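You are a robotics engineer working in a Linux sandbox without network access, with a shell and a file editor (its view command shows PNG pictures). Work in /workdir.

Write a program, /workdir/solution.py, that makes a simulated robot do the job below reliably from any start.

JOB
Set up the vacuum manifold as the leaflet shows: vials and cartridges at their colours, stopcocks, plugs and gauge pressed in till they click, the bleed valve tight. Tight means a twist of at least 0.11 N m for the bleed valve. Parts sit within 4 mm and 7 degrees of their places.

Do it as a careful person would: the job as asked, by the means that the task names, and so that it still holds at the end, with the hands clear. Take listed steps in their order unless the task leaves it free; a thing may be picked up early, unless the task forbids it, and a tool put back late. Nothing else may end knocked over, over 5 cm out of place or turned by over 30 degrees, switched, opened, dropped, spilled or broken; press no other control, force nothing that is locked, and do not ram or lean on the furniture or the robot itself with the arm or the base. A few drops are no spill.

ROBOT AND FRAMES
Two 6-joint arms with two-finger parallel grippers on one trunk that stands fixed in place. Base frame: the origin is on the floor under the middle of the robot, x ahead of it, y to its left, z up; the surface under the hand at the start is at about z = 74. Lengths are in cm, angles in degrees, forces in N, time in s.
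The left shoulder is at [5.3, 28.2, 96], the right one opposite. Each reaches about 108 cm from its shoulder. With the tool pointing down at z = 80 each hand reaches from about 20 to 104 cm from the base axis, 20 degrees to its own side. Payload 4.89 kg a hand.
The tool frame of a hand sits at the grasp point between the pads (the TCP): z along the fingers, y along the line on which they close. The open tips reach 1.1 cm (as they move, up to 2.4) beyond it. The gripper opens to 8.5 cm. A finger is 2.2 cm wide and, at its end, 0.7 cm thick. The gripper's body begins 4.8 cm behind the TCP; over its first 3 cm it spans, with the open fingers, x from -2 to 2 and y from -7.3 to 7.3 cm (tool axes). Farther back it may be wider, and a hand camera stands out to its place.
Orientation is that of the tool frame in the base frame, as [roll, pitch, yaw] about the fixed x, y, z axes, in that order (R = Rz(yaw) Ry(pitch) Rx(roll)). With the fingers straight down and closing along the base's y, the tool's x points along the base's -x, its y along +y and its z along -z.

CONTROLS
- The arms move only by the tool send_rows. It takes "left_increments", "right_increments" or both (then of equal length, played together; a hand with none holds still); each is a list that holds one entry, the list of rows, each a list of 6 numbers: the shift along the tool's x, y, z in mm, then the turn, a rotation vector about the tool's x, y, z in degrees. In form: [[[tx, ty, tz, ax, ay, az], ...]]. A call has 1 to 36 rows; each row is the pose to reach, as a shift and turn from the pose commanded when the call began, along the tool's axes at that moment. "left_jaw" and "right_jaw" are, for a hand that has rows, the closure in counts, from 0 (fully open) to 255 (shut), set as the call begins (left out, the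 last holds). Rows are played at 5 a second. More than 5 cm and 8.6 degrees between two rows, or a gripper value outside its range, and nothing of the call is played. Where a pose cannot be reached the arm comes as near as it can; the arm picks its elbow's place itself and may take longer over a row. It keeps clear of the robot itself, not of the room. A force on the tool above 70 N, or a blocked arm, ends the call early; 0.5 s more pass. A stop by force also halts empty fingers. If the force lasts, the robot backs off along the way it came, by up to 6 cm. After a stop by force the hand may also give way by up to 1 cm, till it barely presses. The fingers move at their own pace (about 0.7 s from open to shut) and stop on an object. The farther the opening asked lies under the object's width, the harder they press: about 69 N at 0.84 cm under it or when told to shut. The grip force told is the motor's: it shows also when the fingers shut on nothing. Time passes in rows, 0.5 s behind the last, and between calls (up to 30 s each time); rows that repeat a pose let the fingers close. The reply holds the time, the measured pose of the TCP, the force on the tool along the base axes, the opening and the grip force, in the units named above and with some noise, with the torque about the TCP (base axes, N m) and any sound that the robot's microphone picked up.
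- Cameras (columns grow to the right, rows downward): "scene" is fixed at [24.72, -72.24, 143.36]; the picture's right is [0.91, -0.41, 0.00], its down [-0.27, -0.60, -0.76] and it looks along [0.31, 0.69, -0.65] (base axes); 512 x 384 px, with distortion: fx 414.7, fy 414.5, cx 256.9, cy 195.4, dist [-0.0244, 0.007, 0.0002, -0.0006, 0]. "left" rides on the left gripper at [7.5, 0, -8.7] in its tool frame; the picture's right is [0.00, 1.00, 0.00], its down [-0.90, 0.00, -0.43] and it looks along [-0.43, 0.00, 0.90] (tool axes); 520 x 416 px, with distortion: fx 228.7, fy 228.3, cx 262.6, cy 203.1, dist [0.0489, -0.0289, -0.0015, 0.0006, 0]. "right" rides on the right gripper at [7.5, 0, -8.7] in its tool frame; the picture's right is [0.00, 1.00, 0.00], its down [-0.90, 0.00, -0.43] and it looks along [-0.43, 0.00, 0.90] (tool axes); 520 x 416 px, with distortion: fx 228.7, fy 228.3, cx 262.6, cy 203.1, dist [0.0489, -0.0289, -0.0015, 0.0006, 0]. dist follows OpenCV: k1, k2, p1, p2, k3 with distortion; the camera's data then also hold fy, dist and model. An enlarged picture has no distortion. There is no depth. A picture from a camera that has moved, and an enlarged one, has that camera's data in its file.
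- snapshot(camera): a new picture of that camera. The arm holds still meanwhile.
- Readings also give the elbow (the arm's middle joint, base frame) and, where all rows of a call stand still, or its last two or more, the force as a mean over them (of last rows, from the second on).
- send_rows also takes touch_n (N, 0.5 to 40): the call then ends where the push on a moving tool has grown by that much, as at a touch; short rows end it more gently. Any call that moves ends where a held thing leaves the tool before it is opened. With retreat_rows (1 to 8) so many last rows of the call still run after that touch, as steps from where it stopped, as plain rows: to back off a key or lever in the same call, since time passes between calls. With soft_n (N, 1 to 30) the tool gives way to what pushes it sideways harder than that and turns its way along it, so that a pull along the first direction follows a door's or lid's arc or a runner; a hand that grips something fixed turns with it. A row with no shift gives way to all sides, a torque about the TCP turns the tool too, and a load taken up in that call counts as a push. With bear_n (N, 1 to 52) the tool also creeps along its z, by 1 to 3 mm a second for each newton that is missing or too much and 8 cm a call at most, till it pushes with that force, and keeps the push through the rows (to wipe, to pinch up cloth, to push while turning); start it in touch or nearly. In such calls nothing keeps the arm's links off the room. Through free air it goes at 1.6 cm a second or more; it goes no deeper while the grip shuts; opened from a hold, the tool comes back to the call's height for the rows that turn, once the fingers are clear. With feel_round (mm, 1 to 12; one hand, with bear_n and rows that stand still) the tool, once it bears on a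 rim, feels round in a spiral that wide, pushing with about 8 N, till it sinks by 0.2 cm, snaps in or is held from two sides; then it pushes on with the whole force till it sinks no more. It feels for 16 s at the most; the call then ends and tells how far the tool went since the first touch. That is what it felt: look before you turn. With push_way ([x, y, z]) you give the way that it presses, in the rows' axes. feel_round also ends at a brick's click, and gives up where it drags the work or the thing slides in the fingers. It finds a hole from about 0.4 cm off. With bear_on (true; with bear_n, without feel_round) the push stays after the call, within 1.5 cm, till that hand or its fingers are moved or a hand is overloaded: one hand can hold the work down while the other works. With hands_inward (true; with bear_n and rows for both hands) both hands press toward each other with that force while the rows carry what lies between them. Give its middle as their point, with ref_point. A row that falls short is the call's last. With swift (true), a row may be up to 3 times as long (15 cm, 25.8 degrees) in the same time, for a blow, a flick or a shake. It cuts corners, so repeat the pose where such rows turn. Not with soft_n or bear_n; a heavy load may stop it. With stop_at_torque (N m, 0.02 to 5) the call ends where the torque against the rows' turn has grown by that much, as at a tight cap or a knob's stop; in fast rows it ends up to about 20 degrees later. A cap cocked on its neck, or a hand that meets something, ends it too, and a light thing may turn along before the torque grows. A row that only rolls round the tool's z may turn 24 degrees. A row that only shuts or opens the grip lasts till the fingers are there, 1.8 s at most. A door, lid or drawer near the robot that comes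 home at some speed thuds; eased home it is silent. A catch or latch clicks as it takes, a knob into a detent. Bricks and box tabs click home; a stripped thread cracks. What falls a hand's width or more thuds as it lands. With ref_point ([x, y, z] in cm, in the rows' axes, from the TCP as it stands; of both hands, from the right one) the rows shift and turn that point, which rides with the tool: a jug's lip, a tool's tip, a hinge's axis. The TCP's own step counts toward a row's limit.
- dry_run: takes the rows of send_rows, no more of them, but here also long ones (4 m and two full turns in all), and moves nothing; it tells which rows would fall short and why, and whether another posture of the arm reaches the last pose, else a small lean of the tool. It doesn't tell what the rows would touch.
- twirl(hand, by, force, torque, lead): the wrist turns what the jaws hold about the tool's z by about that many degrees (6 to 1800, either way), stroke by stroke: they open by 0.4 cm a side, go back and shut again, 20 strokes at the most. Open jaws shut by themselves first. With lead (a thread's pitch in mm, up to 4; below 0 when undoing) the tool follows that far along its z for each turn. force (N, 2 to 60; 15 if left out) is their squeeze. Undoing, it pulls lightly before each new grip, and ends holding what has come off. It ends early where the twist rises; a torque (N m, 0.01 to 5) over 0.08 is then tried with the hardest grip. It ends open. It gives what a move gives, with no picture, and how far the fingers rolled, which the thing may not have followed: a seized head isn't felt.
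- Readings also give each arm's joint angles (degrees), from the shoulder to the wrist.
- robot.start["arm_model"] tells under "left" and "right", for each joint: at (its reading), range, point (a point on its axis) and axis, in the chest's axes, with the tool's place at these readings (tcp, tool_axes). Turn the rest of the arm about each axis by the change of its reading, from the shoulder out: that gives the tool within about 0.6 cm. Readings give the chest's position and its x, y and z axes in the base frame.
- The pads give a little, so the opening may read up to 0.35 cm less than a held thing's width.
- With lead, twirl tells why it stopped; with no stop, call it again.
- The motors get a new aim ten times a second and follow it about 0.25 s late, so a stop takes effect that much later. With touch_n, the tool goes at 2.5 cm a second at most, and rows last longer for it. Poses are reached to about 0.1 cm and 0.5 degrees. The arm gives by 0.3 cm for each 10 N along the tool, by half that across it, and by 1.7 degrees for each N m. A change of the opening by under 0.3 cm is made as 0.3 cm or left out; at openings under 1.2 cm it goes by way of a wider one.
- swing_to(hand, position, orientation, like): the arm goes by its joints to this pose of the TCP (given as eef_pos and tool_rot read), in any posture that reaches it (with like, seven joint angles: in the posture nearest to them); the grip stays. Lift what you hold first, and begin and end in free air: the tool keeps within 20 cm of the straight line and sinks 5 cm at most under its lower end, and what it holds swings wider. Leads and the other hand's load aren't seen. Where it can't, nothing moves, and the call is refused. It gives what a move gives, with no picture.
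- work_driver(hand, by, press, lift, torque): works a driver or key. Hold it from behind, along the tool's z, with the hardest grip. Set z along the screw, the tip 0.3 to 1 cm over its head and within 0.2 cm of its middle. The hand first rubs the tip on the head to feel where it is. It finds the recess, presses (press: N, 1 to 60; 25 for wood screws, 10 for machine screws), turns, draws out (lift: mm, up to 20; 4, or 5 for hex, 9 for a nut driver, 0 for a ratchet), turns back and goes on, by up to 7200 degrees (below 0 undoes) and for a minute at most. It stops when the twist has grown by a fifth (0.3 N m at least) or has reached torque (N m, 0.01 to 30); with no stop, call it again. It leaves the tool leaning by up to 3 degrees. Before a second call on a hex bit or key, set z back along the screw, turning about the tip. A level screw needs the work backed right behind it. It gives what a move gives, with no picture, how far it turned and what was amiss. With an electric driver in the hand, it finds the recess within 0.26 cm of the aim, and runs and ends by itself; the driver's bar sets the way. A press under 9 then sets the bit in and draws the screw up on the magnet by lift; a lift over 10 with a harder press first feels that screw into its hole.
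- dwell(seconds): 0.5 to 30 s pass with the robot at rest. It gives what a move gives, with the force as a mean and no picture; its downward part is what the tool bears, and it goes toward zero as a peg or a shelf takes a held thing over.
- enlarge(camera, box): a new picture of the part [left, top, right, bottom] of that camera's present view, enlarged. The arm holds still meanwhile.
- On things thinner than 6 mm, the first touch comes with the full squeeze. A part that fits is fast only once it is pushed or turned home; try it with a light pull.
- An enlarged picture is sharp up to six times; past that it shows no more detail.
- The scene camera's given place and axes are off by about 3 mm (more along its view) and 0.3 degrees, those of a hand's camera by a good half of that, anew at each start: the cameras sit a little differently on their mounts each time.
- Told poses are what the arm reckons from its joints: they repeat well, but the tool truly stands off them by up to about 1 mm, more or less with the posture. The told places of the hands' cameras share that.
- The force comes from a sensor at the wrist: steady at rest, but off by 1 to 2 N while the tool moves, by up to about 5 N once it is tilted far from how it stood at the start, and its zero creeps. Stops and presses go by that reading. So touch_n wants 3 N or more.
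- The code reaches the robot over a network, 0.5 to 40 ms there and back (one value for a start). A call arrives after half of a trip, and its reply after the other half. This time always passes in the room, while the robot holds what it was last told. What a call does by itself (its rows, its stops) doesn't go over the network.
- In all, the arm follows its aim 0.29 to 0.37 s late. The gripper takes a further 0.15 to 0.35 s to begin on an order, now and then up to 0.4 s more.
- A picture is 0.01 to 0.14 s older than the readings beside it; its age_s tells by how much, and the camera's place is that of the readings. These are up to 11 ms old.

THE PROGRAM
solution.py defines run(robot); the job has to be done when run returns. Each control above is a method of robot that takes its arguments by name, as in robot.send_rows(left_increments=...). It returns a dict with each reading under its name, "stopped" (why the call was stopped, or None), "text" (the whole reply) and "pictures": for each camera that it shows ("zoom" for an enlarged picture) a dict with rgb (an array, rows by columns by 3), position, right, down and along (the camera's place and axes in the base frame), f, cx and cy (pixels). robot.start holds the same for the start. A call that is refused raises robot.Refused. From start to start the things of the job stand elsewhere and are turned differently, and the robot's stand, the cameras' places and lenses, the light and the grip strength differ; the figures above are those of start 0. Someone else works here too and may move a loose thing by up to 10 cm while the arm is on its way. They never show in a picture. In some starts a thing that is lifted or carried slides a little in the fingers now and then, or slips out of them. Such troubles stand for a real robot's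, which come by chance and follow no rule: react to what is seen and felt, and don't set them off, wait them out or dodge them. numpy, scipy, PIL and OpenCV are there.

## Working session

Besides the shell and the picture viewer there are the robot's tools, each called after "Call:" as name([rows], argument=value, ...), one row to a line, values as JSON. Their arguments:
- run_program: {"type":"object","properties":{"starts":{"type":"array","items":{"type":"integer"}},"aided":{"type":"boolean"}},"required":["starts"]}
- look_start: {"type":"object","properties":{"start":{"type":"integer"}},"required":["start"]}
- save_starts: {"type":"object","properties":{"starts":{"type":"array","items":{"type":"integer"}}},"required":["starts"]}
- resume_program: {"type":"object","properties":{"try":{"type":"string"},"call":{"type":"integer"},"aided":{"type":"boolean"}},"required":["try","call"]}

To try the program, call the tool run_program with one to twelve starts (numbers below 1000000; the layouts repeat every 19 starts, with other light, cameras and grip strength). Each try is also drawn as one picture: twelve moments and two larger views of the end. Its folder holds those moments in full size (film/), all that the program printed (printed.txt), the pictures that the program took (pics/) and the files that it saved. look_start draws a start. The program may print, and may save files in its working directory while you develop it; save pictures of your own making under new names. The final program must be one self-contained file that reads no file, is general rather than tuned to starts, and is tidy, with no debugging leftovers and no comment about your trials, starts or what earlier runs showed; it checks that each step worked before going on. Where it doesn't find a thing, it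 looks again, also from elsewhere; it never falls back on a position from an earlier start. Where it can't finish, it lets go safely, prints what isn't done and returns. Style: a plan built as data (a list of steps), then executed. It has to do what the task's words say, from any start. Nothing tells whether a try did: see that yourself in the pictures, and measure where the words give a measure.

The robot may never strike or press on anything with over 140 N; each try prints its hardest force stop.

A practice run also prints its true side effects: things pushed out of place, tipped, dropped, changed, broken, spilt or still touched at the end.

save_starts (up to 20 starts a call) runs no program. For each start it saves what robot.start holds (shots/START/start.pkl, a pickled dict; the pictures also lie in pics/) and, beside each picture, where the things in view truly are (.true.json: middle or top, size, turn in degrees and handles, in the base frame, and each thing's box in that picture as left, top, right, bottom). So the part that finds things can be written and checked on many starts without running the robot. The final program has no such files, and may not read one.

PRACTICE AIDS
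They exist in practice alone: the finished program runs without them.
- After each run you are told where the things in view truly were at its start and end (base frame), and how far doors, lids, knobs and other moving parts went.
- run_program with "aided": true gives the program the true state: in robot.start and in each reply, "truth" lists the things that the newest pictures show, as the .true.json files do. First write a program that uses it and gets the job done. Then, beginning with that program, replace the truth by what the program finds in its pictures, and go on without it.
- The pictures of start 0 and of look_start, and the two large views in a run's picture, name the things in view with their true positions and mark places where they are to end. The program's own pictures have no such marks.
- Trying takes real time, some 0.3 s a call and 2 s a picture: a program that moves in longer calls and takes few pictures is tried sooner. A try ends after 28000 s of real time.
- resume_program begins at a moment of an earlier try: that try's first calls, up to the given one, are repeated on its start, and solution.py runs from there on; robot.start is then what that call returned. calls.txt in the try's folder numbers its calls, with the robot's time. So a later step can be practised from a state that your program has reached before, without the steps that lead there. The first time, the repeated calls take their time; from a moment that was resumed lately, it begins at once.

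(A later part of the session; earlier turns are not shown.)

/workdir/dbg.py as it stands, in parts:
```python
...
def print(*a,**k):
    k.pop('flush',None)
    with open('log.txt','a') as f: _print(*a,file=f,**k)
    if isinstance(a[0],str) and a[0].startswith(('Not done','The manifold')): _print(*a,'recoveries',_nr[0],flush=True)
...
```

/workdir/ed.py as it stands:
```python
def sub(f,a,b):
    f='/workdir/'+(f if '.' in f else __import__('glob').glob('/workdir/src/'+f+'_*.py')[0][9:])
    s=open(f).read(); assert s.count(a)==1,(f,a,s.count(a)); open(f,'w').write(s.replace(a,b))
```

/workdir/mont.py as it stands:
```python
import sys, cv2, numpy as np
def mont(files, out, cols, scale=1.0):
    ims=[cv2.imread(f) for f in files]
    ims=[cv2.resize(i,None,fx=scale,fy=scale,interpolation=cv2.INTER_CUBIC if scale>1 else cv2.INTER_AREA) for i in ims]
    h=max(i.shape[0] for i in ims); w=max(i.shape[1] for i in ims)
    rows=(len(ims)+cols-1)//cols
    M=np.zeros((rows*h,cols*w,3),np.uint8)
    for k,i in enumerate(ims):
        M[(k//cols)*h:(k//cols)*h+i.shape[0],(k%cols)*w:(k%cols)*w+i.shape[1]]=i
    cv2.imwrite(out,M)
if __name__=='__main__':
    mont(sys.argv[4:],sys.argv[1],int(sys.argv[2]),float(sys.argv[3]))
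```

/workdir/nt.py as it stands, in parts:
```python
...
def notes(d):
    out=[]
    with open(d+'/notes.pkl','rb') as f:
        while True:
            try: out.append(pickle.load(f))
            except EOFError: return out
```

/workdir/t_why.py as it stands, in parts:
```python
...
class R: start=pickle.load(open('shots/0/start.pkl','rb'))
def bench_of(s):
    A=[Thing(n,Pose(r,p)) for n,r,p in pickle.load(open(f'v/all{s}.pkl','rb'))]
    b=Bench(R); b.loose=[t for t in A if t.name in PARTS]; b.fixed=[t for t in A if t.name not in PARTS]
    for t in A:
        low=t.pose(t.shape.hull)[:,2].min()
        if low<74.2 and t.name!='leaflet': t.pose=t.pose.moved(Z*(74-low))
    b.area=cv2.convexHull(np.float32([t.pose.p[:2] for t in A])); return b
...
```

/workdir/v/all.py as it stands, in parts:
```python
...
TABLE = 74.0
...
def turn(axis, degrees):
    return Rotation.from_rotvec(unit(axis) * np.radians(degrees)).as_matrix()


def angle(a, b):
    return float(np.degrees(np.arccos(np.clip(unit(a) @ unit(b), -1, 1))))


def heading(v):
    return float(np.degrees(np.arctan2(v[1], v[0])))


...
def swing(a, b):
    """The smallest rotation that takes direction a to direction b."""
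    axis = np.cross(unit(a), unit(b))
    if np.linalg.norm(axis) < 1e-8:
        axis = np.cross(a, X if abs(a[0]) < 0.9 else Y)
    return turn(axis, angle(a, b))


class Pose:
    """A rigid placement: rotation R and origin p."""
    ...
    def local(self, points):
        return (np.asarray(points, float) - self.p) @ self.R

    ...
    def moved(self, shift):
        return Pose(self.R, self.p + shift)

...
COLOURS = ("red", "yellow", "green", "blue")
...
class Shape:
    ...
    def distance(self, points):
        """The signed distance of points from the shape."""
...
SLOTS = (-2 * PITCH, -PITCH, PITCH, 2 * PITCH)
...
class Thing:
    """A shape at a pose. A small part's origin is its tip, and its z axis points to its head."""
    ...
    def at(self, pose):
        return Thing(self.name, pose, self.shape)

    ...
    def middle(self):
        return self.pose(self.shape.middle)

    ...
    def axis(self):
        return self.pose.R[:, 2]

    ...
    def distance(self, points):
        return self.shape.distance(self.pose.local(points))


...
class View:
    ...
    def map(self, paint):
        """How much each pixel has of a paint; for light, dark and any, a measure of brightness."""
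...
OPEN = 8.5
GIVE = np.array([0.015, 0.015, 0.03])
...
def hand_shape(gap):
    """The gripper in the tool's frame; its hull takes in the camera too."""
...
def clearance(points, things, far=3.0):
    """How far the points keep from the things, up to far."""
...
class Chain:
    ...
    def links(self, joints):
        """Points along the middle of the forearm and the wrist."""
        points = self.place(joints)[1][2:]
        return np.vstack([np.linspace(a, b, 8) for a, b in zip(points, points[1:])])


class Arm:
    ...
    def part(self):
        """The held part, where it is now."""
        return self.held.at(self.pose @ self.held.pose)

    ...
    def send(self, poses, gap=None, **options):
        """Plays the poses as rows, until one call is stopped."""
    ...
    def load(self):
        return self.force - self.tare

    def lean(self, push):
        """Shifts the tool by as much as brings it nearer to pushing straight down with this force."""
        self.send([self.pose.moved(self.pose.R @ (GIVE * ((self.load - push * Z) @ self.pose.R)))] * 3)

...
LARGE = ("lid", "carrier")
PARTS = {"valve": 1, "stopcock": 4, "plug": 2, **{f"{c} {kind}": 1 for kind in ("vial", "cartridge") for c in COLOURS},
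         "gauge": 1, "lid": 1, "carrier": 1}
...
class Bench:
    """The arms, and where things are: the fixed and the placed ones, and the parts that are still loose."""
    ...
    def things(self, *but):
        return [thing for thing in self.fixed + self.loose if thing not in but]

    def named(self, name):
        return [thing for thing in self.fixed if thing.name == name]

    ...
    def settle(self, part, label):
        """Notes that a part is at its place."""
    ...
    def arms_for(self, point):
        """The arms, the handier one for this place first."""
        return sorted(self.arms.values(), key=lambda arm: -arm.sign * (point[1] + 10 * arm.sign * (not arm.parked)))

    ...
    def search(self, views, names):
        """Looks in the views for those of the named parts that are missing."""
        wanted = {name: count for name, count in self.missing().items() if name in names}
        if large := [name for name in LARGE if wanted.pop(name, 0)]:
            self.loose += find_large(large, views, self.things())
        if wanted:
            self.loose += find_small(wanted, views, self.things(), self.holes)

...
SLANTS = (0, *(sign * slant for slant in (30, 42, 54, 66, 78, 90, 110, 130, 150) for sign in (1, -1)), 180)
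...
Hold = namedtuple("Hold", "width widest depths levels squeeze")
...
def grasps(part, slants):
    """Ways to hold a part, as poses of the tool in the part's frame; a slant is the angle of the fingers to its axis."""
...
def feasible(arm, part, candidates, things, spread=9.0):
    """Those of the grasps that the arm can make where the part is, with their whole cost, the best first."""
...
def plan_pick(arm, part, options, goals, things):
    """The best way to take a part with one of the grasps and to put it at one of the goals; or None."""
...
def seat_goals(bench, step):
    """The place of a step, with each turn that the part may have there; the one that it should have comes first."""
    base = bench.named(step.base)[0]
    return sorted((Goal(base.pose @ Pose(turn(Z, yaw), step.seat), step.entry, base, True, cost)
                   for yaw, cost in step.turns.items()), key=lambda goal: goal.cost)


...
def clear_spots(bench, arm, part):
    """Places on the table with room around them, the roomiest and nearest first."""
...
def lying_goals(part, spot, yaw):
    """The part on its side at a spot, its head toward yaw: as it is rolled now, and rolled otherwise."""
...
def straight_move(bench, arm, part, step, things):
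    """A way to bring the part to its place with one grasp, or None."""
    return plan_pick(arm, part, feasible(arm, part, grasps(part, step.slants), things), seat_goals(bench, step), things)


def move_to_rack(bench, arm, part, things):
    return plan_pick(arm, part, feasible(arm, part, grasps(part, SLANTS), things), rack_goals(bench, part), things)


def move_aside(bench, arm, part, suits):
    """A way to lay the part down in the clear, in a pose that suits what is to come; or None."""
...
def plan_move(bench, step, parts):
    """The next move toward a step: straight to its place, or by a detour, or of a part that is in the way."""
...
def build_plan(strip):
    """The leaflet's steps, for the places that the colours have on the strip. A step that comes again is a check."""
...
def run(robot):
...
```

```bash
cd /workdir; cp -r src src_ctx6; cat runs/017_start1/log.txt | head -70; ls runs/017_start1 runs/017_start1/pics | head -90; tail -30 runs/017_start1/printed.txt
```

```text
/workdir/runs/017_start1 {'blue': -6.4, 'green': -3.2, 'yellow': 3.2, 'red': 6.4}
   tank [70.33 -5.55 78.98] tilt 0 m0.79
   leaflet [99.68 -5.04 86.5 ] tilt 31 m0.89
   cartridge rack [76.84 25.02 74.9 ] tilt 0 m0.85
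   gauge rack [ 77.81 -34.04  75.17] tilt 0 m0.92
   stopcock rack [ 67.23 -37.85  75.47] tilt 0 m0.82
   plug rack [ 56.31 -32.06  74.98] tilt 0 m0.93
   vial rack [64.46 26.82 75.8 ] tilt 0 m0.68
   carrier [53.73 26.09 78.28] tilt 0 m0.86
   lid [56.9  -1.74 76.16] tilt 0 m0.81
   blue cartridge [76.82 22.82 78.53] tilt 0 m0.69
   red vial [64.27 24.64 78.21] tilt 0 m0.58
   green vial [63.95 20.25 78.2 ] tilt 0 m0.52
   yellow vial [64.97 33.4  78.2 ] tilt 0 m0.52
   blue vial [64.6  29.02 78.25] tilt 0 m0.52
   valve [ 80.74 -22.75  75.54] tilt 0 m0.99
   red cartridge [87.18 21.15 77.71] tilt 0 m0.90
   stopcock [ 63.17 -36.77  74.7 ] tilt 93 m0.80
   stopcock [ 69.19 -22.98  74.63] tilt 91 m0.81
   stopcock [ 78.41 -46.82  74.78] tilt 91 m0.91
   plug [ 56.16 -42.87  74.7 ] tilt 91 m0.79
   plug [ 61.39 -22.64  74.73] tilt 91 m0.79
   yellow cartridge [85.61 12.53 77.74] tilt 0 m0.85
   green cartridge [91.12 21.4  77.72] tilt 0 m0.84
   stopcock [ 70.14 -42.85  75.16] tilt 91 m0.80
   gauge [ 86.37 -31.12  76.49] tilt 0 m0.59
Step: bleed valve
  > right valve [ 80.73 -22.74  75.59] tilt 0 -> SEAT c0.1 slant 0 handtilt 0>0 ex1
 [1] last valve m0.97 tip shift [-0.02  0.01 -0.02] turn [ 0.  0. -0.] 
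    grip tcp [ 80.75 -22.75  78.44] L [ 1.  -0.1  1.2] gap 2.56/81
   t138 r [ 78.91 -22.02  89.38] F [ 0.7 -0.4  0.3] gap 0.00/58N | stopped in row 4 (right hand): the held thing left the tool; the commanded pose is now the measured one
  the valve slipped out of the fingers
!! RECOVER 1
  there is no way to take the valve
!! RECOVER 2
  there is no way to take the valve
!! RECOVER 3
  there is no way to take the valve
!! RECOVER 4
  there is no way to take the valve
!! RECOVER 5
  there is no way to take the valve
!! RECOVER 6
Not done: bleed valve, gauge, carrier, blue vial, green vial, yellow vial, red vial, lid, right plug, left plug, stopcock at blue, stopcock at green, stopcock at yellow, stopcock at red, blue cartridge, green cartridge, yellow cartridge, red cartridge
runs/017_start1:
calls.txt
film
film.png
log.txt
n001.png
notes.pkl
pics
printed.txt
solution.py

runs/017_start1/pics:
000_left.json
000_left.png
000_right.json
000_right.png
000_scene.json
000_scene.png
004_zoom.json
004_zoom.png
005_zoom.json
005_zoom.png
007_zoom.json
007_zoom.png
009_zoom.json
009_zoom.png
012_zoom.json
012_zoom.png
014_zoom.json
014_zoom.png
016_zoom.json
016_zoom.png
019_zoom.json
019_zoom.png
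021_zoom.json
021_zoom.png
023_zoom.json
023_zoom.png
026_zoom.json
026_zoom.png
028_zoom.json
028_zoom.png
030_zoom.json
030_zoom.png
033_zoom.json
033_zoom.png
038_zoom.json
038_zoom.png
039_zoom.json
039_zoom.png
042_zoom.json
042_zoom.png
044_zoom.json
044_zoom.png
046_zoom.json
046_zoom.png
049_zoom.json
049_zoom.png
051_zoom.json
051_zoom.png
054_zoom.json
054_zoom.png
056_zoom.json
056_zoom.png
058_zoom.json
058_zoom.png
061_zoom.json
061_zoom.png
063_zoom.json
063_zoom.png
065_zoom.json
065_zoom.png
068_zoom.json
068_zoom.png
074_zoom.json
074_zoom.png
076_zoom.json
076_zoom.png
079_zoom.json
079_zoom.png
081_zoom.json
081_zoom.png
084_zoom.json
084_zoom.png
086_zoom.json
086_zoom.png
088_zoom.json
088_zoom.png
099_zoom.json
099_zoom.png
Not done: bleed valve, gauge, carrier, blue vial, green vial, yellow vial, red vial, lid, right plug, left plug, stopcock at blue, stopcock at green, stopcock at yellow, stopcock at red, blue cartridge, green cartridge, yellow cartridge, red cartridge recoveries 6
```

```bash
cd /workdir; cat runs/017_start25/log.txt | head -70; cat nt.py; cat ed.py
```

```text
/workdir/runs/017_start25 {'blue': -6.4, 'green': -3.2, 'yellow': 3.2, 'red': 6.4}
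   tank [ 60.34 -10.51  79.01] tilt 0 m0.84
   leaflet [ 91.14 -15.28  86.33] tilt 30 m0.93
   cartridge rack [66.85 20.   74.9 ] tilt 0 m0.94
   stopcock rack [ 57.53 -38.94  75.45] tilt 0 m0.87
   gauge rack [ 69.8  -36.37  75.08] tilt 0 m0.92
   vial rack [54.11 20.38 75.76] tilt 0 m0.70
   plug rack [ 46.38 -36.99  74.95] tilt 0 m0.81
   lid [47.25 -7.78 76.12] tilt 0 m0.90
   carrier [44.65 24.43 78.27] tilt 0 m0.88
   stopcock [ 57.15 -41.14  77.23] tilt 0 m0.80
   stopcock [ 56.97 -45.53  77.26] tilt 0 m0.78
   blue vial [53.93 22.57 78.22] tilt 0 m0.61
   red vial [54.24 18.18 78.21] tilt 0 m0.58
   green vial [54.56 13.78 78.2 ] tilt 0 m0.56
   yellow vial [53.62 26.96 78.21] tilt 0 m0.58
   valve [ 71.16 -25.38  75.47] tilt 0 m0.99
   red cartridge [81.05 10.63 77.67] tilt 0 m0.86
   stopcock [ 44.39 -25.64  74.54] tilt 90 m0.91
   stopcock [ 53.57 -38.86  74.6 ] tilt 91 m0.90
   plug [ 50.09 -40.13  74.66] tilt 89 m0.67
   plug [ 51.09 -29.13  74.69] tilt 89 m0.78
   yellow cartridge [69.28 -0.09 77.69] tilt 0 m0.81
   green cartridge [73.53 28.33 77.69] tilt 0 m0.89
   blue cartridge [74.01 18.73 77.64] tilt 0 m0.87
   gauge [ 79.77 -40.86  75.92] tilt 180 m0.66
Step: bleed valve
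  > right valve [ 71.12 -25.41  75.5 ] tilt 0 -> SEAT c0.1 slant 0 handtilt 0>0 ex1
 [1] last valve m0.97 tip shift [ 0.01  0.03 -0.  ] turn [ 0.  0. -0.] 
    grip tcp [ 71.09 -25.42  78.29] L [ 0.2 -0.8  1. ] gap 2.55/47
 [2] hold valve m0.97 tip shift [ 0.01  0.01 -0.03] turn [ 0.   0.1 -0. ] 
 [3] aim tank m0.68 tip shift [ 0.06 -0.   -0.04] turn [0.  0.  0.2] 
   t138 r [ 57.49 -24.24  83.05] F [0.2 0.2 1.3] gap 2.55/46N | stopped in row 17 (right hand): TOUCH
    touch 0.51 tip [ 57.52 -24.23  78.77] L [0.7 0.2 1.3] gap 2.55/46
   t144 r [ 57.48 -24.25  83.04] F [ 0.7 -0.2  1.4] gap 2.55/47N | the right tool went since the first touch: [-0.01, -0.01, 0.0] / stopped in row 5 (right hand): it sank and bears again, or is held from two sides; the commanded pose is now the measured one
    relax tip [ 57.52 -24.21  78.76] L [ 1.2 -0.2  1.4] gap 2.55/47
   t213 r [ 57.44 -24.24  82.83] F [-0.5 -0.1  0.9] gap 3.85/0N | fingers rolled: 1090.0 / strokes: 7
    twirl tcp [ 57.44 -24.24  82.83] L [ 0.  -0.1  0.9] gap 3.85/0
   t280 r [ 57.56 -24.25  82.68] F [-1.2 -0.6  0.4] gap 3.85/0N | fingers rolled: 900.0 / strokes: 6
    twirl tcp [ 57.56 -24.25  82.68] L [-0.7 -0.6  0.4] gap 3.85/0
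   t306 r [ 57.48 -24.19  82.69] F [-0.3 -0.8  0.7] gap 3.85/0N | fingers rolled: 128.0 / strokes: 3 / stopped: the twist at the wrist rose to the torque asked for
    twirl tcp [ 57.48 -24.19  82.69] L [ 0.2 -0.8  0.7] gap 3.85/0
   t309 r [ 57.48 -24.19  82.7 ] F [-0.5 -0.3  0.4] gap 2.60/47N | stopped in row 3 (right hand): the torque grew by the amount asked; the commanded pose is now the measured one
    twist [ 0.09 -0.08 -0.21] tcp [ 57.48 -24.19  82.7 ] L [ 0.  -0.3  0.4] gap 2.60/47
 [4] confirm valve m0.93 tip shift [ 0.06 -0.03  0.09] turn [  0.4  -0.3 120.9] 
     off [-0.06 -0.03 -0.09] tilt 0.4 yaw 120.9
Step: gauge
  there is no way to take the gauge
!! RECOVER 1
  there is no way to take the gauge
!! RECOVER 2
  there is no way to take the gauge
!! RECOVER 3
  there is no way to take the gauge
!! RECOVER 4
  there is no way to take the gauge
!! RECOVER 5
  there is no way to take the gauge
!! RECOVER 6
Not done: gauge, carrier, blue vial, green vial, yellow vial, red vial, lid, right plug, left plug, stopcock at blue, stopcock at green, stopcock at yellow, stopcock at red, blue cartridge, green cartridge, yellow cartridge, red cartridge
import pickle
def notes(d):
    out=[]
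    with open(d+'/notes.pkl','rb') as f:
        while True:
            try: out.append(pickle.load(f))
            except EOFError: return out
def sub(f,a,b):
    f='/workdir/'+(f if '.' in f else __import__('glob').glob('/workdir/src/'+f+'_*.py')[0][9:])
    s=open(f).read(); assert s.count(a)==1,(f,a,s.count(a)); open(f,'w').write(s.replace(a,b))
```

```bash
cd /workdir; ls runs/017_start1/pics/*zoom.png | wc -l; python3 mont.py v/a.png 4 0.75 $(ls runs/017_start1/pics/*zoom.png | sed -n 36,47p)
```

```text
55
```

View /workdir/v/a.png

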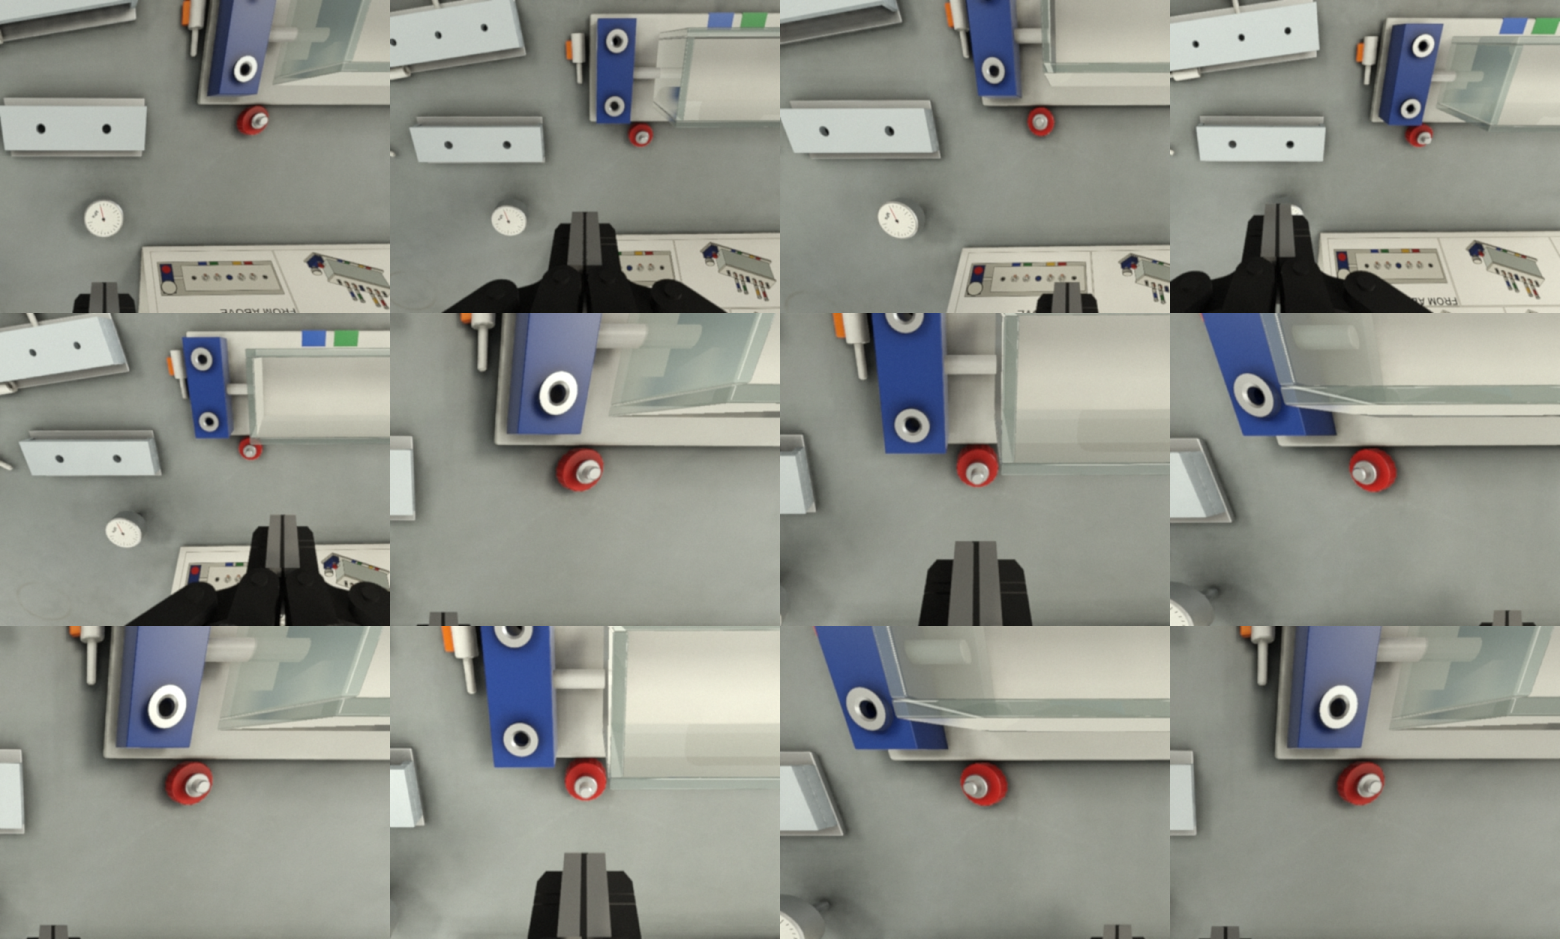

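```bash
cd /workdir; cat > t_a25.py <<'E'
from t_why import *
from nt import notes
import pickle
def bench_run(d,k=-1,start=0):
    n=notes(d)[k]; A=[Thing(a,Pose(r,p)) for a,r,p in n['things']]
    b=Bench(R); b.loose=[t for t in A if t.name in PARTS]; b.fixed=[t for t in A if t.name not in PARTS]
    b.area=cv2.convexHull(np.float32([t.pose.p[:2] for t in A])); return b
if __name__=='__main__':
    b=bench_run('runs/017_start25'); part=[t for t in b.loose if t.name=='gauge'][0]
    print(part.pose.p,part.pose(part.shape.hull)[:,2].min())
    arm=b.arms['right']; things=b.things(part)
    G=list(grasps(part,SLANTS)); print(len(G))
    o=feasible(arm,part,G,things); print(len(o),[(round(angle(g.pose.R[:,2],-Z)),round(g.cost,1)) for g in o][::5])
    print(clear_spots(b,arm,part))
    step=build_plan(dict(zip(COLOURS[::-1],SLOTS)))[1]
    for spot in clear_spots(b,arm,part):
        for yaw in (135,180,90,-135,45,-90,0,-45):
            goals=lying_goals(part,spot,yaw*arm.sign); laid=part.at(goals[0].pose)
            s=straight_move(b,arm,laid,step,things); r=move_to_rack(b,arm,laid,things); p=plan_pick(arm,part,o,goals,things)
            print(spot,yaw,s and round(s.cost,1),r and round(r.cost,1),p and round(p.cost,1),flush=True)
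E
OMP_NUM_THREADS=1 python3 t_a25.py
```

```text
[ 79.77 -40.86  78.06] 73.78686628253291
240
42 [(180, np.float64(0.0)), (180, np.float64(0.1)), (180, np.float64(0.2)), (180, np.float64(0.2)), (180, np.float64(0.3)), (180, np.float64(0.4)), (180, np.float64(0.4)), (180, np.float64(0.5)), (180, np.float64(1.0))]
[array([ 75. , -21. ,  75.5]), array([ 75. , -12. ,  75.5]), array([75. ,  6. , 75.5])]
[ 75.  -21.   75.5] 135 0.3 1.4 None
[ 75.  -21.   75.5] 180 None None None
[ 75.  -21.   75.5] 90 0.5 1.7 None
[ 75.  -21.   75.5] -135 0.7 None None
[ 75.  -21.   75.5] 45 0.8 1.9 None
[ 75.  -21.   75.5] -90 0.5 1.5 None
[ 75.  -21.   75.5] 0 1.4 None None
[ 75.  -21.   75.5] -45 0.8 1.8 None
[ 75.  -12.   75.5] 135 0.6 2.9 None
[ 75.  -12.   75.5] 180 1.7 None None
[ 75.  -12.   75.5] 90 0.4 1.5 None
[ 75.  -12.   75.5] -135 0.7 None None
[ 75.  -12.   75.5] 45 0.7 1.9 None
[ 75.  -12.   75.5] -90 0.5 1.5 None
[ 75.  -12.   75.5] 0 1.4 None None
[ 75.  -12.   75.5] -45 0.8 None None
[75.   6.  75.5] 135 0.6 None None
[75.   6.  75.5] 180 None None None
[75.   6.  75.5] 90 0.6 3.0 None
[75.   6.  75.5] -135 0.5 1.7 None
[75.   6.  75.5] 45 1.5 2.6 None
[75.   6.  75.5] -90 2.1 None None
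[75.   6.  75.5] 0 None None None
[75.   6.  75.5] -45 None None None
```

```bash
cd /workdir; for f in runs/*/log.txt; do grep -B4 "left the tool" $f | grep -E "^  > |left the tool|grip|hold" | cut -c1-130 | sed "s|^|${f:5:12} |"; done; grep -l "left the tool" runs/*/printed.txt; grep -c "" runs/*/log.txt | wc -l
```

```text
016_start13/   > left green vial [57.44 33.29 78.19] tilt 0 -> SEAT c0.9 slant 0 handtilt 0>0 ex1
016_start13/     grip tcp [57.45 33.38 82.89] L [ 0.2 -0.2 -0.3] gap 1.75/32
016_start13/    t528 l [61.07 18.35 98.81] F [-0.4  0.4  0.2] gap 1.39/0N | heard: thud / stopped in row 11 (left hand): the held thing left th
017_start1/l   > right valve [ 80.73 -22.74  75.59] tilt 0 -> SEAT c0.1 slant 0 handtilt 0>0 ex1
017_start1/l     grip tcp [ 80.75 -22.75  78.44] L [ 1.  -0.1  1.2] gap 2.56/81
017_start1/l    t138 r [ 78.91 -22.02  89.38] F [ 0.7 -0.4  0.3] gap 0.00/58N | stopped in row 4 (right hand): the held thing left the tool; th
017_start21/   > left carrier [55.17 35.85 78.36] tilt 0 -> SEAT c0.1 slant 0 handtilt 0>0 ex1
017_start21/     grip tcp [55.2  35.85 83.08] L [-0.3 -0.5  0.4] gap 1.41/53
017_start21/    t572 l [59.63 31.65 95.1 ] F [0.  0.1 0.3] gap 0.00/39N | heard: thud / stopped in row 5 (left hand): the held thing left the t
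runs/012_start11/printed.txt
runs/012_start12/printed.txt
runs/014_start12/printed.txt
8
```

```bash
cd /workdir; for f in runs/012_start11 runs/012_start12 runs/014_start12; do grep -B4 "left the tool" $f/printed.txt | grep -E "^  > |left the tool|grip|hold" | cut -c1-130 | sed "s|^|${f:5:12} |"; done; grep -h "slid?" runs/*/log.txt runs/*/printed.txt | cut -c1-140 | head -40; echo; grep -h " hold " runs/01[4-7]*/log.txt runs/01[4-7]*/printed.txt | python3 -c "
import sys,re
for l in sys.stdin:
    m=re.search(r'shift \[(.*?)\] turn \[(.*?)\]',l); a=[float(x) for x in m[1].split()]; b=[float(x) for x in m[2].split()]
    if max(map(abs,a))>.3: print(l[:110].rstrip())
" | head -40
```

```text
012_start11  [33] hold stopcock m0.22 tip shift [-0.02 -0.    0.03] turn [0.  0.3 0. ] err [0.02 0.05 0.05] tilt 89/90 yaw 148/-34.0
012_start11    t828 r [ 57.22 -50.28  92.37] F [1.9 0.8 0.3] gap 0.93/0N | heard: thud / stops so far: 1, the hardest at 88 N / stopped in row
012_start12    t545 r [71.35  1.79 89.69] F [-4.6 -1.9  2. ] gap 0.72/0N | stopped in row 1 (right hand): the held thing left the tool; the co
012_start12   > right stopcock [ 67.91 -22.67  74.93] tilt 90 -> REST [ 58.66 -16.34  74.65] c2.2 slant 90 handtilt 0>0 ex1
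012_start12     grip tcp [ 68.09 -23.2   76.26] L [ 16.8   2.6 -26.4] gap 4.71/19
012_start12    t586 r [ 57.83 -18.26  87.29] F [0.  0.  0.6] gap 4.33/0N | heard: thud / stopped in row 23 (right hand): the held thing left t
012_start12   > left stopcock [82.81 13.5  77.08] tilt 11 -> red stopcock c0.1 slant 0 handtilt 11>0 ex1
012_start12     grip tcp [83.79 13.61 80.35] L [-0.7  0.2  0.4] gap 1.29/49
012_start12    t798 l [81.53 11.03 91.45] F [-0.5 -0.3  0. ] gap 0.42/0N | stopped in row 4 (left hand): the held thing left the tool; the com
014_start12   > right lid [ 55.76 -10.05  76.19] tilt 0 -> SEAT c0.0 slant 0 handtilt 0>0 ex1
014_start12     grip tcp [ 55.83 -10.02  78.63] L [ 0.  -0.2  2.1] gap 1.75/64
014_start12    t660 r [60.48 -7.83 90.26] F [ 0.1 -0.2  1. ] gap 0.00/46N | heard: thud / stopped in row 5 (right hand): the held thing left t
014_start12   > right stopcock [ 67.89 -22.64  74.94] tilt 90 -> REST [ 58.66 -19.34  74.65] c2.3 slant 90 handtilt 0>0 ex1
014_start12     grip tcp [ 67.77 -23.57  76.3 ] L [-2.1 -1.2  3. ] gap 4.67/62
014_start12    t1321 r [ 60.43 -21.34  87.31] F [ 0.2 -0.5  0.2] gap 3.00/2N | heard: thud / stopped in row 17 (right hand): the held thing le
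014_start12   > right stopcock [ 60.51 -25.57  74.58] tilt 90 -> REST [ 58.66 -19.34  74.64] c1.4 slant 78 handtilt 12>12 ex1
014_start12     grip tcp [ 61.41 -25.6   76.68] L [-2.3 -2.   3.3] gap 1.94/64
014_start12    t1370 r [ 57.25 -22.13  82.51] F [-0.4  0.1  0.4] gap 0.00/52N | stopped in row 23 (right hand): the held thing left the tool; 
 [22] slid? green vial m0.68 tip shift [1.26 0.04 1.52] turn [-1.2 15.5  0.7] err [-0.92 -0.06  0.14] tilt 15/1
 [38] slid? lid m0.64 tip shift [ 0.33 -0.01 -0.44] turn [ 0.2  0.9 -1. ] err [-0.33  0.07  0.38] tilt 1/1
 [31] slid? lid m0.75 tip shift [-0.07  0.02  0.  ] turn [-0.   0.1 -0.8] err [ 0.07 -0.03 -0.07] tilt 1/1
 [61] slid? stopcock m0.37 tip shift [ 0.9  -0.04 -0.84] turn [ 3.3  3.9 -2.4] err [ 0.25 -0.68  1.2 ] tilt 5/7 yaw 167/167
 [64] slid? stopcock m0.57 tip shift [ 1.07 -0.01  1.69] turn [-0.8 26.3  0.3] err [0.65 0.59 0.01] tilt 70/66 yaw -51/-83
 [66] slid? stopcock m0.47 tip shift [-0.46  0.01  0.53] turn [-0.2 -1.6 -0.3] err [ 0.03 -0.6  -0.05] tilt 2/1 yaw -15/-14
 [77] slid? green cartridge m0.45 tip shift [-0.22  0.01  0.64] turn [-0.   1.5  0.2] err [ 0.   -0.26 -0.53] tilt 1/0
 [21] slid? yellow vial m0.29 tip shift [-0.58 -0.02  1.19] turn [-0.   0.3  0. ] err [ 0.36 -0.4  -1.23] tilt 1/0
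 [39] slid? plug m0.45 tip shift [-0.1   0.    0.62] turn [ -0.6 -19.2  -0. ] err [-0.05  0.04  0.04] tilt 70/58
 [32] slid? lid m0.40 tip shift [ 1.31  0.02 -0.09] turn [-0.5 20.5 -2.2] err [-0.59  0.27  0.19] tilt 20/1
 [70] slid? blue cartridge m0.72 tip shift [ 1.18 -0.18  0.84] turn [ 0.6  6.4 -8.2] err [0.05 0.07 0.15] tilt 8/9
 [79] slid? yellow cartridge m0.44 tip shift [-0.25  0.01  0.78] turn [-0.1  2.1  0.4] err [ 0.34  0.19 -0.66] tilt 2/1
 [76] slid? green cartridge m0.35 tip shift [-0.48 -0.03  0.67] turn [ 0.1 -0.2 -0.4] err [ 0.03 -0.1  -0.7 ] tilt 1/0
 [30] slid? lid m0.27 tip shift [-0.72  0.02  0.87] turn [-0.2 -4.9 -2.4] err [ 0.38  0.09 -0.87] tilt 5/0
 [67] slid? stopcock m0.39 tip shift [0.93 0.02 0.28] turn [-2.9  4.5  3. ] err [-0.03  0.24  0.85] tilt 5/5 yaw 10/34
 [70] slid? stopcock m0.53 tip shift [-1.2  -0.01  0.48] turn [ 0.2 -8.  -0.2] err [ 0.86 -0.07  0.7 ] tilt 97/90 yaw 88/176
 [79] slid? blue cartridge m0.50 tip shift [ 0.26 -0.02 -0.83] turn [ 0.1 -2.6  2.2] err [-0.36  0.06  0.76] tilt 2/1
 [84] slid? green cartridge m0.43 tip shift [-0.24  0.    0.66] turn [-0.   1.5  0.1] err [ 0.15 -0.28 -0.73] tilt 2/1
 [91] slid? yellow cartridge m0.42 tip shift [0.6  0.01 0.97] turn [-1.3  8.4  1.2] err [-0.38 -0.3  -0.34] tilt 7/1
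 [76] slid? blue cartridge m0.53 tip shift [ 0.16 -0.01 -0.5 ] turn [-0.  -1.3 -0.5] err [-0.21 -0.07  0.46] tilt 1/1
 [85] slid? yellow cartridge m0.51 tip shift [ 0.26  0.01 -0.41] turn [1.8 2.9 0.7] err [-0.33 -0.   -0.04] tilt 4/1
 [29] slid? lid m0.35 tip shift [-0.58  0.09  0.68] turn [ 0.2 -2.2  1.2] err [ 0.3  -0.12 -0.53] tilt 3/0
 [70] slid? blue cartridge m0.46 tip shift [ 0.27  0.01 -0.88] turn [-0.  -2.5 -1. ] err [-0.41 -0.03  0.89] tilt 2/0

 [71] hold blue cartridge m0.72 tip shift [ 1.34 -0.18  0.78] turn [ 0.7  7.8 -8.1] err [0.05 0.07 0.15] tilt
```

```bash
cd /workdir; grep -h -B1 "RECOVER" runs/01[3-7]*/log.txt runs/01[3-7]*/printed.txt | grep -v -E "RECOVER|^--" | sort | uniq -c; grep -h -c "caught" runs/01[4-7]*/log.txt runs/01[4-5]*/printed.txt | tr '\n' ' '; grep -n -A28 "Step: left plug" runs/017_start17/log.txt | cut -c1-260 | head -40
```

```text
      1   the carrier slipped out of the fingers
      2   the fingers met something on their way to the stopcock
      2   the fingers missed the stopcock
      1   the green vial slipped out of the fingers
      5   the lid is no longer where it was
      1   the lid slipped out of the fingers
      1   the plug gave way in the fingers
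      1   the stopcock doesn't find its place
      1   the stopcock has slid too far in the fingers
      4   the stopcock is no longer where it was
      3   the stopcock slipped out of the fingers
      1   the valve slipped out of the fingers
     12   there is no way to take the gauge
      5   there is no way to take the valve
      2   there is no way to turn the stopcock
0 0 0 0 0 0 0 0 0 0 2 2 0 154:Step: left plug
155-   plan 6s
156-  > right plug [ 53.47 -10.98  74.75] tilt 90 -> SEAT c1.6 slant 78 handtilt 12>78 ex1
157- [36] last plug m0.80 tip shift [0.03 0.05 0.01] turn [ 0.3  0.  -0.6] err [ 0.06 -0.01  0.05] tilt 90/90
158-   t837 r [ 54.33 -11.24  76.55] F [-0.3  0.7  0.2] gap 2.74/0N | stopped in row 7 (right hand): TOUCH
159-    table -0.13 tcp [ 54.33 -11.24  76.55] L [-0.5  0.4  0. ] gap 2.74/0
160-    grip tcp [ 54.33 -11.22  76.65] L [-0.4  0.5 -0.6] gap 1.41/65
161- [37] hold plug m0.94 tip shift [ 0.01  0.01 -0.01] turn [0.  0.2 0. ] err [-0.07  0.02 -0.02] tilt 0/0
162- [38] aim lid m0.60 tip shift [-0.06 -0.01 -0.03] turn [-0. -0.  0.] err [0.07 0.05 0.07] tilt 0/0
163-   t854 r [63.51 16.55 87.88] F [ 3.4 -3.1  5.1] gap 1.41/66N | stopped in row 18 (right hand): TOUCH
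164-    touch 0.85 tip [65.36 17.05 85.36] L [-0.3 -0.1  0.5] gap 1.41/66
165-    press 11 tip [65.36 17.04 85.01] L [-3.  -0.6 20.6] gap 1.41/66
166-   t888 r [63.42 16.51 86.99] F [ 4.4 -1.7 50.7] gap 1.41/66N | the right forearm leant on something, up to 8 N
167-   t889 r [63.42 16.51 86.98] F [ 4.3 -5.  52.8] gap 1.41/66N | the right forearm leant on something, up to 27 N
168-   t890 r [63.42 16.51 86.98] F [ 8.1 -5.8 45.2] gap 1.41/66N | the right forearm leant on something, up to 42 N / hardest press of base, trunk or arm so far: 41 N
169-   t892 r [63.42 16.51 86.98] F [ 3.9 -3.  43.9] gap 1.41/66N | the right forearm leant on something, up to 55 N / hardest press of base, trunk or arm so far: 54 N
170-   t893 r [63.44 16.51 86.99] F [-14.5  -7.2   6.7] gap 1.41/66N | the right forearm leant on something, up to 77 N / hardest press of base, trunk or arm so far: 75 N / stopped in row 3 (right hand): the arm was blocked (forearm on something outside); the 
171-   t894 r [63.27 16.44 87.1 ] F [3.8 1.8 3.2] gap 1.41/66N | the right forearm leant on something, up to 27 N / hardest press of base, trunk or arm so far: 75 N
172-   t896 r [63.26 16.43 87.15] F [ 4.  -0.9  3.7] gap 1.41/66N | the right forearm leant on something, up to 54 N / hardest press of base, trunk or arm so far: 75 N
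173-   t897 r [63.28 16.43 87.19] F [ 3.8 -2.4  3.2] gap 1.41/66N | the right forearm leant on something, up to 71 N / hardest press of base, trunk or arm so far: 75 N
174-   t899 r [63.34 16.48 87.19] F [ 3.3 -3.1  2.8] gap 1.41/65N | the right forearm leant on something, up to 84 N / hardest press of base, trunk or arm so far: 84 N / stopped in row 3 (right hand): the arm was blocked (forearm on something outside); the com
175-   t900 r [63.36 16.51 87.28] F [ 4.1 -3.7  2.7] gap 1.41/66N | the right forearm leant on something, up to 24 N / hardest press of base, trunk or arm so far: 84 N
176-   t901 r [63.31 16.52 87.36] F [ 4.  -3.1  2.4] gap 1.41/66N | the right forearm leant on something, up to 51 N / hardest press of base, trunk or arm so far: 84 N
177-   t903 r [63.35 16.52 87.41] F [ 3.8 -3.8  3. ] gap 1.41/66N | the right forearm leant on something, up to 74 N / hardest press of base, trunk or arm so far: 84 N
178-   t904 r [63.36 16.52 87.5 ] F [ 3.9 -3.3  3. ] gap 1.41/66N | the right forearm leant on something, up to 83 N / hardest press of base, trunk or arm so far: 84 N
179-   t905 r [63.39 16.54 87.39] F [ 3.5 -2.9  3.5] gap 1.41/66N | the right forearm leant on something, up to 84 N / hardest press of base, trunk or arm so far: 84 N / stopped in row 2 (right hand): the arm was blocked (forearm on something outside); the com
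180-   t906 r [63.45 16.59 87.5 ] F [ 3.9 -3.3  3.3] gap 1.41/65N | the right forearm leant on something, up to 34 N / hardest press of base, trunk or arm so far: 84 N
181-   t908 r [63.43 16.63 87.62] F [ 3.6 -3.1  3.7] gap 1.41/66N | the right forearm leant on something, up to 46 N / hardest press of base, trunk or arm so far: 84 N
182-   t909 r [63.42 16.61 87.66] F [ 3.4 -3.1  3.5] gap 1.41/65N | the right forearm leant on something, up to 60 N / hardest press of base, trunk or arm so far: 84 N
```

```bash
cd /workdir; python3 - <<'E'
from ed import sub
sub('d','''            if off_trunk and links[:, 2].min() > TABLE + 8 and clearance(links, things, 8) > 7:''','''            if off_trunk and links[:, 2].min() > TABLE + 10.3 and clearance(links, things, 9) > 8:''')
sub('d','''        """Shifts the tool by as much as brings it nearer to pushing straight down with this force."""
        self.send([self.pose.moved(self.pose.R @ (GIVE * ((self.load - push * Z) @ self.pose.R)))] * 3)
''','''        """Shifts the tool by as much as brings it nearer to pushing straight down with this force; tells whether the arm is free."""
        reply = self.send([self.pose.moved(self.pose.R @ (GIVE * ((self.load - push * Z) @ self.pose.R)))] * 3)
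        return not reply["stopped"] and "leant on" not in reply["text"]
''')
sub('h','''        if arm.clicked or arm.load[2] > most - 1 or arm.pose.p[2] < lowest:
            break
        arm.lean(min(max(arm.load[2], 0) + 9, most + 3))
''','''        if arm.clicked or arm.load[2] > most - 1 or arm.pose.p[2] < lowest or not arm.lean(min(max(arm.load[2], 0) + 9, most + 3)):
            break
''')
sub('g','''def lying_goals(part, spot, yaw):
    """The part on its side at a spot, its head toward yaw: as it is rolled now, and rolled otherwise."""
    level = part.axis * [1, 1, 0] if abs(part.axis[2]) < 0.999 else X
    R = turn(Z, yaw - heading(level)) @ swing(part.axis, level) @ part.pose.R
    goals = []
''','''def table_goals(part, spot, yaw):
    """The part at a spot, on its side with its head toward yaw, or without a yaw on its head; rolled as it is now, and otherwise."""
    if yaw is None:
        R = swing(part.axis, -Z) @ part.pose.R
    else:
        level = part.axis * [1, 1, 0] if abs(part.axis[2]) < 0.999 else X
        R = turn(Z, yaw - heading(level)) @ swing(part.axis, level) @ part.pose.R
    goals = []
''')
sub('g','''def move_aside(bench, arm, part, suits):
    """A way to lay the part down in the clear, in a pose that suits what is to come; or None."""
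''','''def move_aside(bench, arm, part, suits=lambda laid, things: True):
    """A way to put the part down in the clear, in a pose that suits what is to come; or None."""
''')
sub('g','''        for spot, yaw in itertools.product(clear_spots(bench, arm, part), (135, 180, 90, -135, 45, -90, 0, -45)):
            goals = lying_goals(part, spot, yaw * arm.sign)
''','''        yaws = [yaw * arm.sign for yaw in (135, 180, 90, -135, 45, -90, 0, -45)] + [None] * (part.axis[2] < -0.9)
        for spot, yaw in itertools.product(clear_spots(bench, arm, part), yaws):
            goals = table_goals(part, spot, yaw)
''')
sub('g','''    for part in parts:
        for other in sorted(bench.loose, key=lambda thing: thing.distance(part.middle[None])[0])[1:3]:
            if other.name not in LARGE and np.linalg.norm(other.middle - part.middle) < 8:
                if pick := move_aside(bench, bench.arms_for(other.middle)[0], other, lambda laid, things: True):
                    return pick
''','''    for part in parts:
        for other in sorted(bench.loose, key=lambda thing: thing.distance(part.middle[None])[0])[:3]:
            if other.name not in LARGE and np.linalg.norm(other.middle - part.middle) < 8:
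                for arm in bench.arms_for(other.middle):
                    if pick := move_aside(bench, arm, other):
                        return pick
''')
sub('f','''"gauge": Hold(4.18, 4.18, (1.7, 1.2), (3.4,), OPEN),''','''"gauge": Hold(4.18, 4.18, (1.7, 1.2), (3.4, 3.0), OPEN),''')
sub('f','''"valve": Hold(2.58, 2.58, (1.15,), (2.4,), OPEN),''','''"valve": Hold(2.58, 2.58, (1.15,), (2.4, 2.1), OPEN),''')
E
cat > t_a25b.py <<'E'
from t_a25 import *
b=bench_run('runs/017_start25'); part=[t for t in b.loose if t.name=='gauge'][0]
arm=b.arms['right']; things=b.things(part)
for dz in (0,.21):
  part.pose=part.pose.moved(Z*dz)
  for sl in (110,130,150):
    G=list(grasps(part,(sl,-sl))); print(dz,sl,len(G),sorted({round((part.pose@g.pose)(hand_shape(round(g.opening,1)).hull)[:,2].min()-74,2) for g in G}),len(feasible(arm,part,G,things)))
E
OMP_NUM_THREADS=1 python3 t_a25b.py
```

```text
0 110 0 [] 0
0 130 192 [np.float64(-1.05), np.float64(-1.04), np.float64(-0.96), np.float64(-0.88), np.float64(-0.65), np.float64(-0.64), np.float64(-0.56), np.float64(-0.48)] 0
0 150 192 [np.float64(-0.35), np.float64(-0.25), np.float64(0.05), np.float64(0.15)] 58
0.21 110 0 [] 0
0.21 130 192 [np.float64(-0.84), np.float64(-0.83), np.float64(-0.75), np.float64(-0.67), np.float64(-0.44), np.float64(-0.43), np.float64(-0.35), np.float64(-0.27)] 0
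0.21 150 192 [np.float64(-0.14), np.float64(-0.04), np.float64(0.26), np.float64(0.36)] 58
```

```bash
cd /workdir; python3 - <<'E'
from ed import sub
sub('f','(3.4, 3.0), OPEN','(3.4, 3.0, 2.5), OPEN')
sub('f','(2.4, 2.1), OPEN','(2.4, 2.1, 1.7), OPEN')
E
cat > t_fuzz.py <<'E'
from t_why import *
def desc(p):
    t=p.part.pose@p.grasp.pose; g=p.goal.pose@p.grasp.pose
    return '%s %s(%.0f)%s c%.1f sl%.0f %.0f>%.0f ex%d'%(p.arm.side[0],p.part.kind,angle(p.part.axis,Z),'' if p.goal.final else ' REST(%.0f)'%angle(p.goal.pose.R[:,2],Z),p.cost,angle(p.grasp.pose.R[:,2],-Z),angle(t.R[:,2],-Z),angle(g.R[:,2],-Z),len(p.exit))
def chain(b,step,part):
    out=[]; b.detours=0
    for k in range(6):
        t1=time.process_time()
        try: p=plan_move(b,step,[part])
        except Trouble as e: return out+['!!! %.0fs'%(time.process_time()-t1)]
        out.append(desc(p)+' %.0fs'%(time.process_time()-t1)); p.part.pose=p.goal.pose; b.detours+=1
        if p.goal.final: return out
    return out+['!!!loop']
def case(seed):
    rng=np.random.default_rng(seed); s=seed%19; b=bench_of(s)
    steps=list({s_.label:s_ for s_ in build_plan(dict(zip(COLOURS[::-1],SLOTS)))}.values())
    k=rng.choice([i for i,x in enumerate(steps) if x.part not in LARGE])
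    for step in steps[:k]:
        parts=[t for t in b.loose if t.name==step.part]
        if not parts: return
        parts[0].pose=b.named(step.base)[0].pose@Pose(turn(Z,180*(step.part=='stopcock')),step.seat); b.settle(parts[0],step.label)
    step=steps[k]; parts=[t for t in b.loose if t.name==step.part]
    if not parts: return
    part=parts[0]; seat=seat_goals(b,step)[0].pose.p; home=part.middle
    head=rng.random()<(.35 if part.kind in('valve','gauge') else .08)
    for _ in range(500):
        at=home+(seat-home)*rng.uniform(0,.7)+rng.normal(0,3,3)
        R=turn(Z,rng.uniform(0,360))@turn(Y,180 if head else 90)@turn(Z,rng.choice([-70,70]) if part.kind=='stopcock' else 0)
        pose=Pose(R,at-R@part.shape.middle); pose=pose.moved(Z*(TABLE-pose(part.shape.hull)[:,2].min()))
        H=pose(part.shape.hull)
        if clearance(H,b.things(part),.2)>.03 and not any(t.name=='tank' and abs(t.pose.local(at)[0])<5 and abs(t.pose.local(at)[1])<13 for t in b.fixed): break
    part.pose=pose; return b,step,part
if __name__=='__main__':
  for seed in map(int,sys.argv[1:]):
    c=case(seed)
    if not c: continue
    b,step,part=c; m=part.middle; room=clearance(part.pose(part.shape.hull),b.things(part),5)
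    print(seed,step.label,m,'room %.1f'%room,' | '.join(chain(b,step,part)),flush=True)
E
cat > t_a25b.py <<'E'
from t_a25 import *
from t_fuzz import chain
plan=build_plan(dict(zip(COLOURS[::-1],SLOTS)))
b=bench_run('runs/017_start25'); part=[t for t in b.loose if t.name=='gauge'][0]
print(chain(b,plan[1],part),flush=True)
b=bench_run('runs/017_start1'); part=[t for t in b.loose if t.name=='valve'][0]
part.pose=Pose(turn(Y,180),b.fixed[0].pose([6.7,-14.0,3.03]))
print(chain(b,plan[0],part))
E
OMP_NUM_THREADS=1 python3 t_a25b.py
```

```text
Traceback (most recent call last):
  File "/workdir/t_a25b.py", line 5, in <module>
    print(chain(b,plan[1],part),flush=True)
          ~~~~~^^^^^^^^^^^^^^^^
  File "/workdir/t_fuzz.py", line 9, in chain
    try: p=plan_move(b,step,[part])
           ~~~~~~~~~^^^^^^^^^^^^^^^
  File "/workdir/v/all.py", line 1526, in plan_move
    if pick := detour(bench, arm, part, step):
               ~~~~~~^^^^^^^^^^^^^^^^^^^^^^^^
  File "/workdir/v/all.py", line 1510, in detour
    return (step.slants != (0,) and move_aside(bench, arm, part, seated)
                                    ~~~~~~~~~~^^^^^^^^^^^^^^^^^^^^^^^^^^
  File "/workdir/v/all.py", line 1491, in move_aside
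    yaws = [yaw * arm.sign for yaw in (135, 180, 90, -135, 45, -90, 0, -45)] + [None] * (part.axis[2] < -0.9)
                                                                               ~~~~~~~^~~~~~~~~~~~~~~~~~~~~~~
TypeError: can't multiply sequence by non-int of type 'numpy.bool'
```

```bash
cd /workdir; python3 - <<'E'
from ed import sub
sub('g',"+ [None] * (part.axis[2] < -0.9)","+ ([None] if part.axis[2] < -0.9 else [])")
E
OMP_NUM_THREADS=1 python3 t_a25b.py
```

```text
['r gauge(180) REST(180) c0.1 sl180 0>0 ex1 96s', 'r gauge(180) REST(90) c2.2 sl130 50>42 ex1 4s', 'r gauge(90) c0.5 sl54 36>54 ex1 1s']
Still running in the background as job /tmp/bash_jobs.1000/d640d1bf8f67 (pid 6764).
```

```bash
cd /workdir; kill -- -$(cat /tmp/bash_jobs.1000/d640d1bf8f67/pid); cat > t_prof.py <<'E'
from t_a25 import *
from t_fuzz import chain
import cProfile,pstats
plan=build_plan(dict(zip(COLOURS[::-1],SLOTS)))
b=bench_run('runs/017_start25'); part=[t for t in b.loose if t.name=='gauge'][0]
cProfile.run('print(chain(b,plan[1],part),flush=True)','v/prof')
pstats.Stats('v/prof').sort_stats('cumtime').print_stats(28)
E
OMP_NUM_THREADS=1 python3 t_prof.py | cut -c1-150 | grep -v "^$"
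```

```text
['r gauge(180) REST(180) c0.1 sl180 0>0 ex1 135s', 'r gauge(180) REST(90) c2.2 sl130 50>42 ex1 5s', 'r gauge(90) c0.5 sl54 36>54 ex1 1s']
Mon Dec 28 17:08:52 2026    v/prof
         105400490 function calls (105400480 primitive calls) in 141.487 seconds
   Ordered by: cumulative time
   List reduced from 232 to 28 due to restriction <28>
   ncalls  tottime  percall  cumtime  percall filename:lineno(function)
        1    0.000    0.000  141.493  141.493 {built-in method builtins.exec}
        1    0.000    0.000  141.492  141.492 <string>:1(<module>)
        1    0.000    0.000  141.492  141.492 /workdir/t_fuzz.py:5(chain)
        3    0.000    0.000  141.492   47.164 /workdir/v/all.py:1514(plan_move)
        6    0.003    0.001  136.165   22.694 /workdir/v/all.py:1484(move_aside)
        3    0.000    0.000  136.058   45.353 /workdir/v/all.py:1499(detour)
       97    0.012    0.000   85.656    0.883 /workdir/v/all.py:1411(plan_pick)
     8616    4.870    0.001   85.340    0.010 /workdir/v/all.py:1392(best_goal)
       29    0.000    0.000   82.872    2.858 /workdir/v/all.py:1505(racked)
       29    0.018    0.001   82.872    2.858 /workdir/v/all.py:1480(move_to_rack)
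    71406    0.492    0.000   81.310    0.001 /workdir/v/all.py:1345(ease)
   127194    3.898    0.000   68.213    0.001 /workdir/v/all.py:987(room)
       69    0.069    0.001   55.619    0.806 /workdir/v/all.py:1377(feasible)
   142495   19.061    0.000   53.338    0.000 /workdir/v/all.py:851(clearance)
    17351    0.131    0.000   41.587    0.002 /workdir/v/all.py:995(reach)
       34    0.004    0.000   34.679    1.020 /workdir/v/all.py:1475(straight_move)
       30    0.000    0.000   33.868    1.129 /workdir/v/all.py:1501(seated)
    17351    4.812    0.000   33.792    0.002 /workdir/v/all.py:884(solve)
  3592173   24.405    0.000   24.405    0.000 {method 'reduce' of 'numpy.ufunc' objects}
  1213018    0.516    0.000   17.750    0.000 {method 'all' of 'numpy.ndarray' objects}
   565935    2.280    0.000   13.110    0.000 /workdir/v/all.py:30(angle)
   120040    4.666    0.000   11.117    0.000 /workdir/v/all.py:874(place)
    66875    3.493    0.000   10.860    0.000 /workdir/v/all.py:217(distance)
  1203669    9.803    0.000    9.988    0.000 /workdir/v/all.py:63(local)
  3310609    8.986    0.000    9.505    0.000 /workdir/v/all.py:60(__call__)
  1207324    3.159    0.000    8.866    0.000 /workdir/v/all.py:21(unit)
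```

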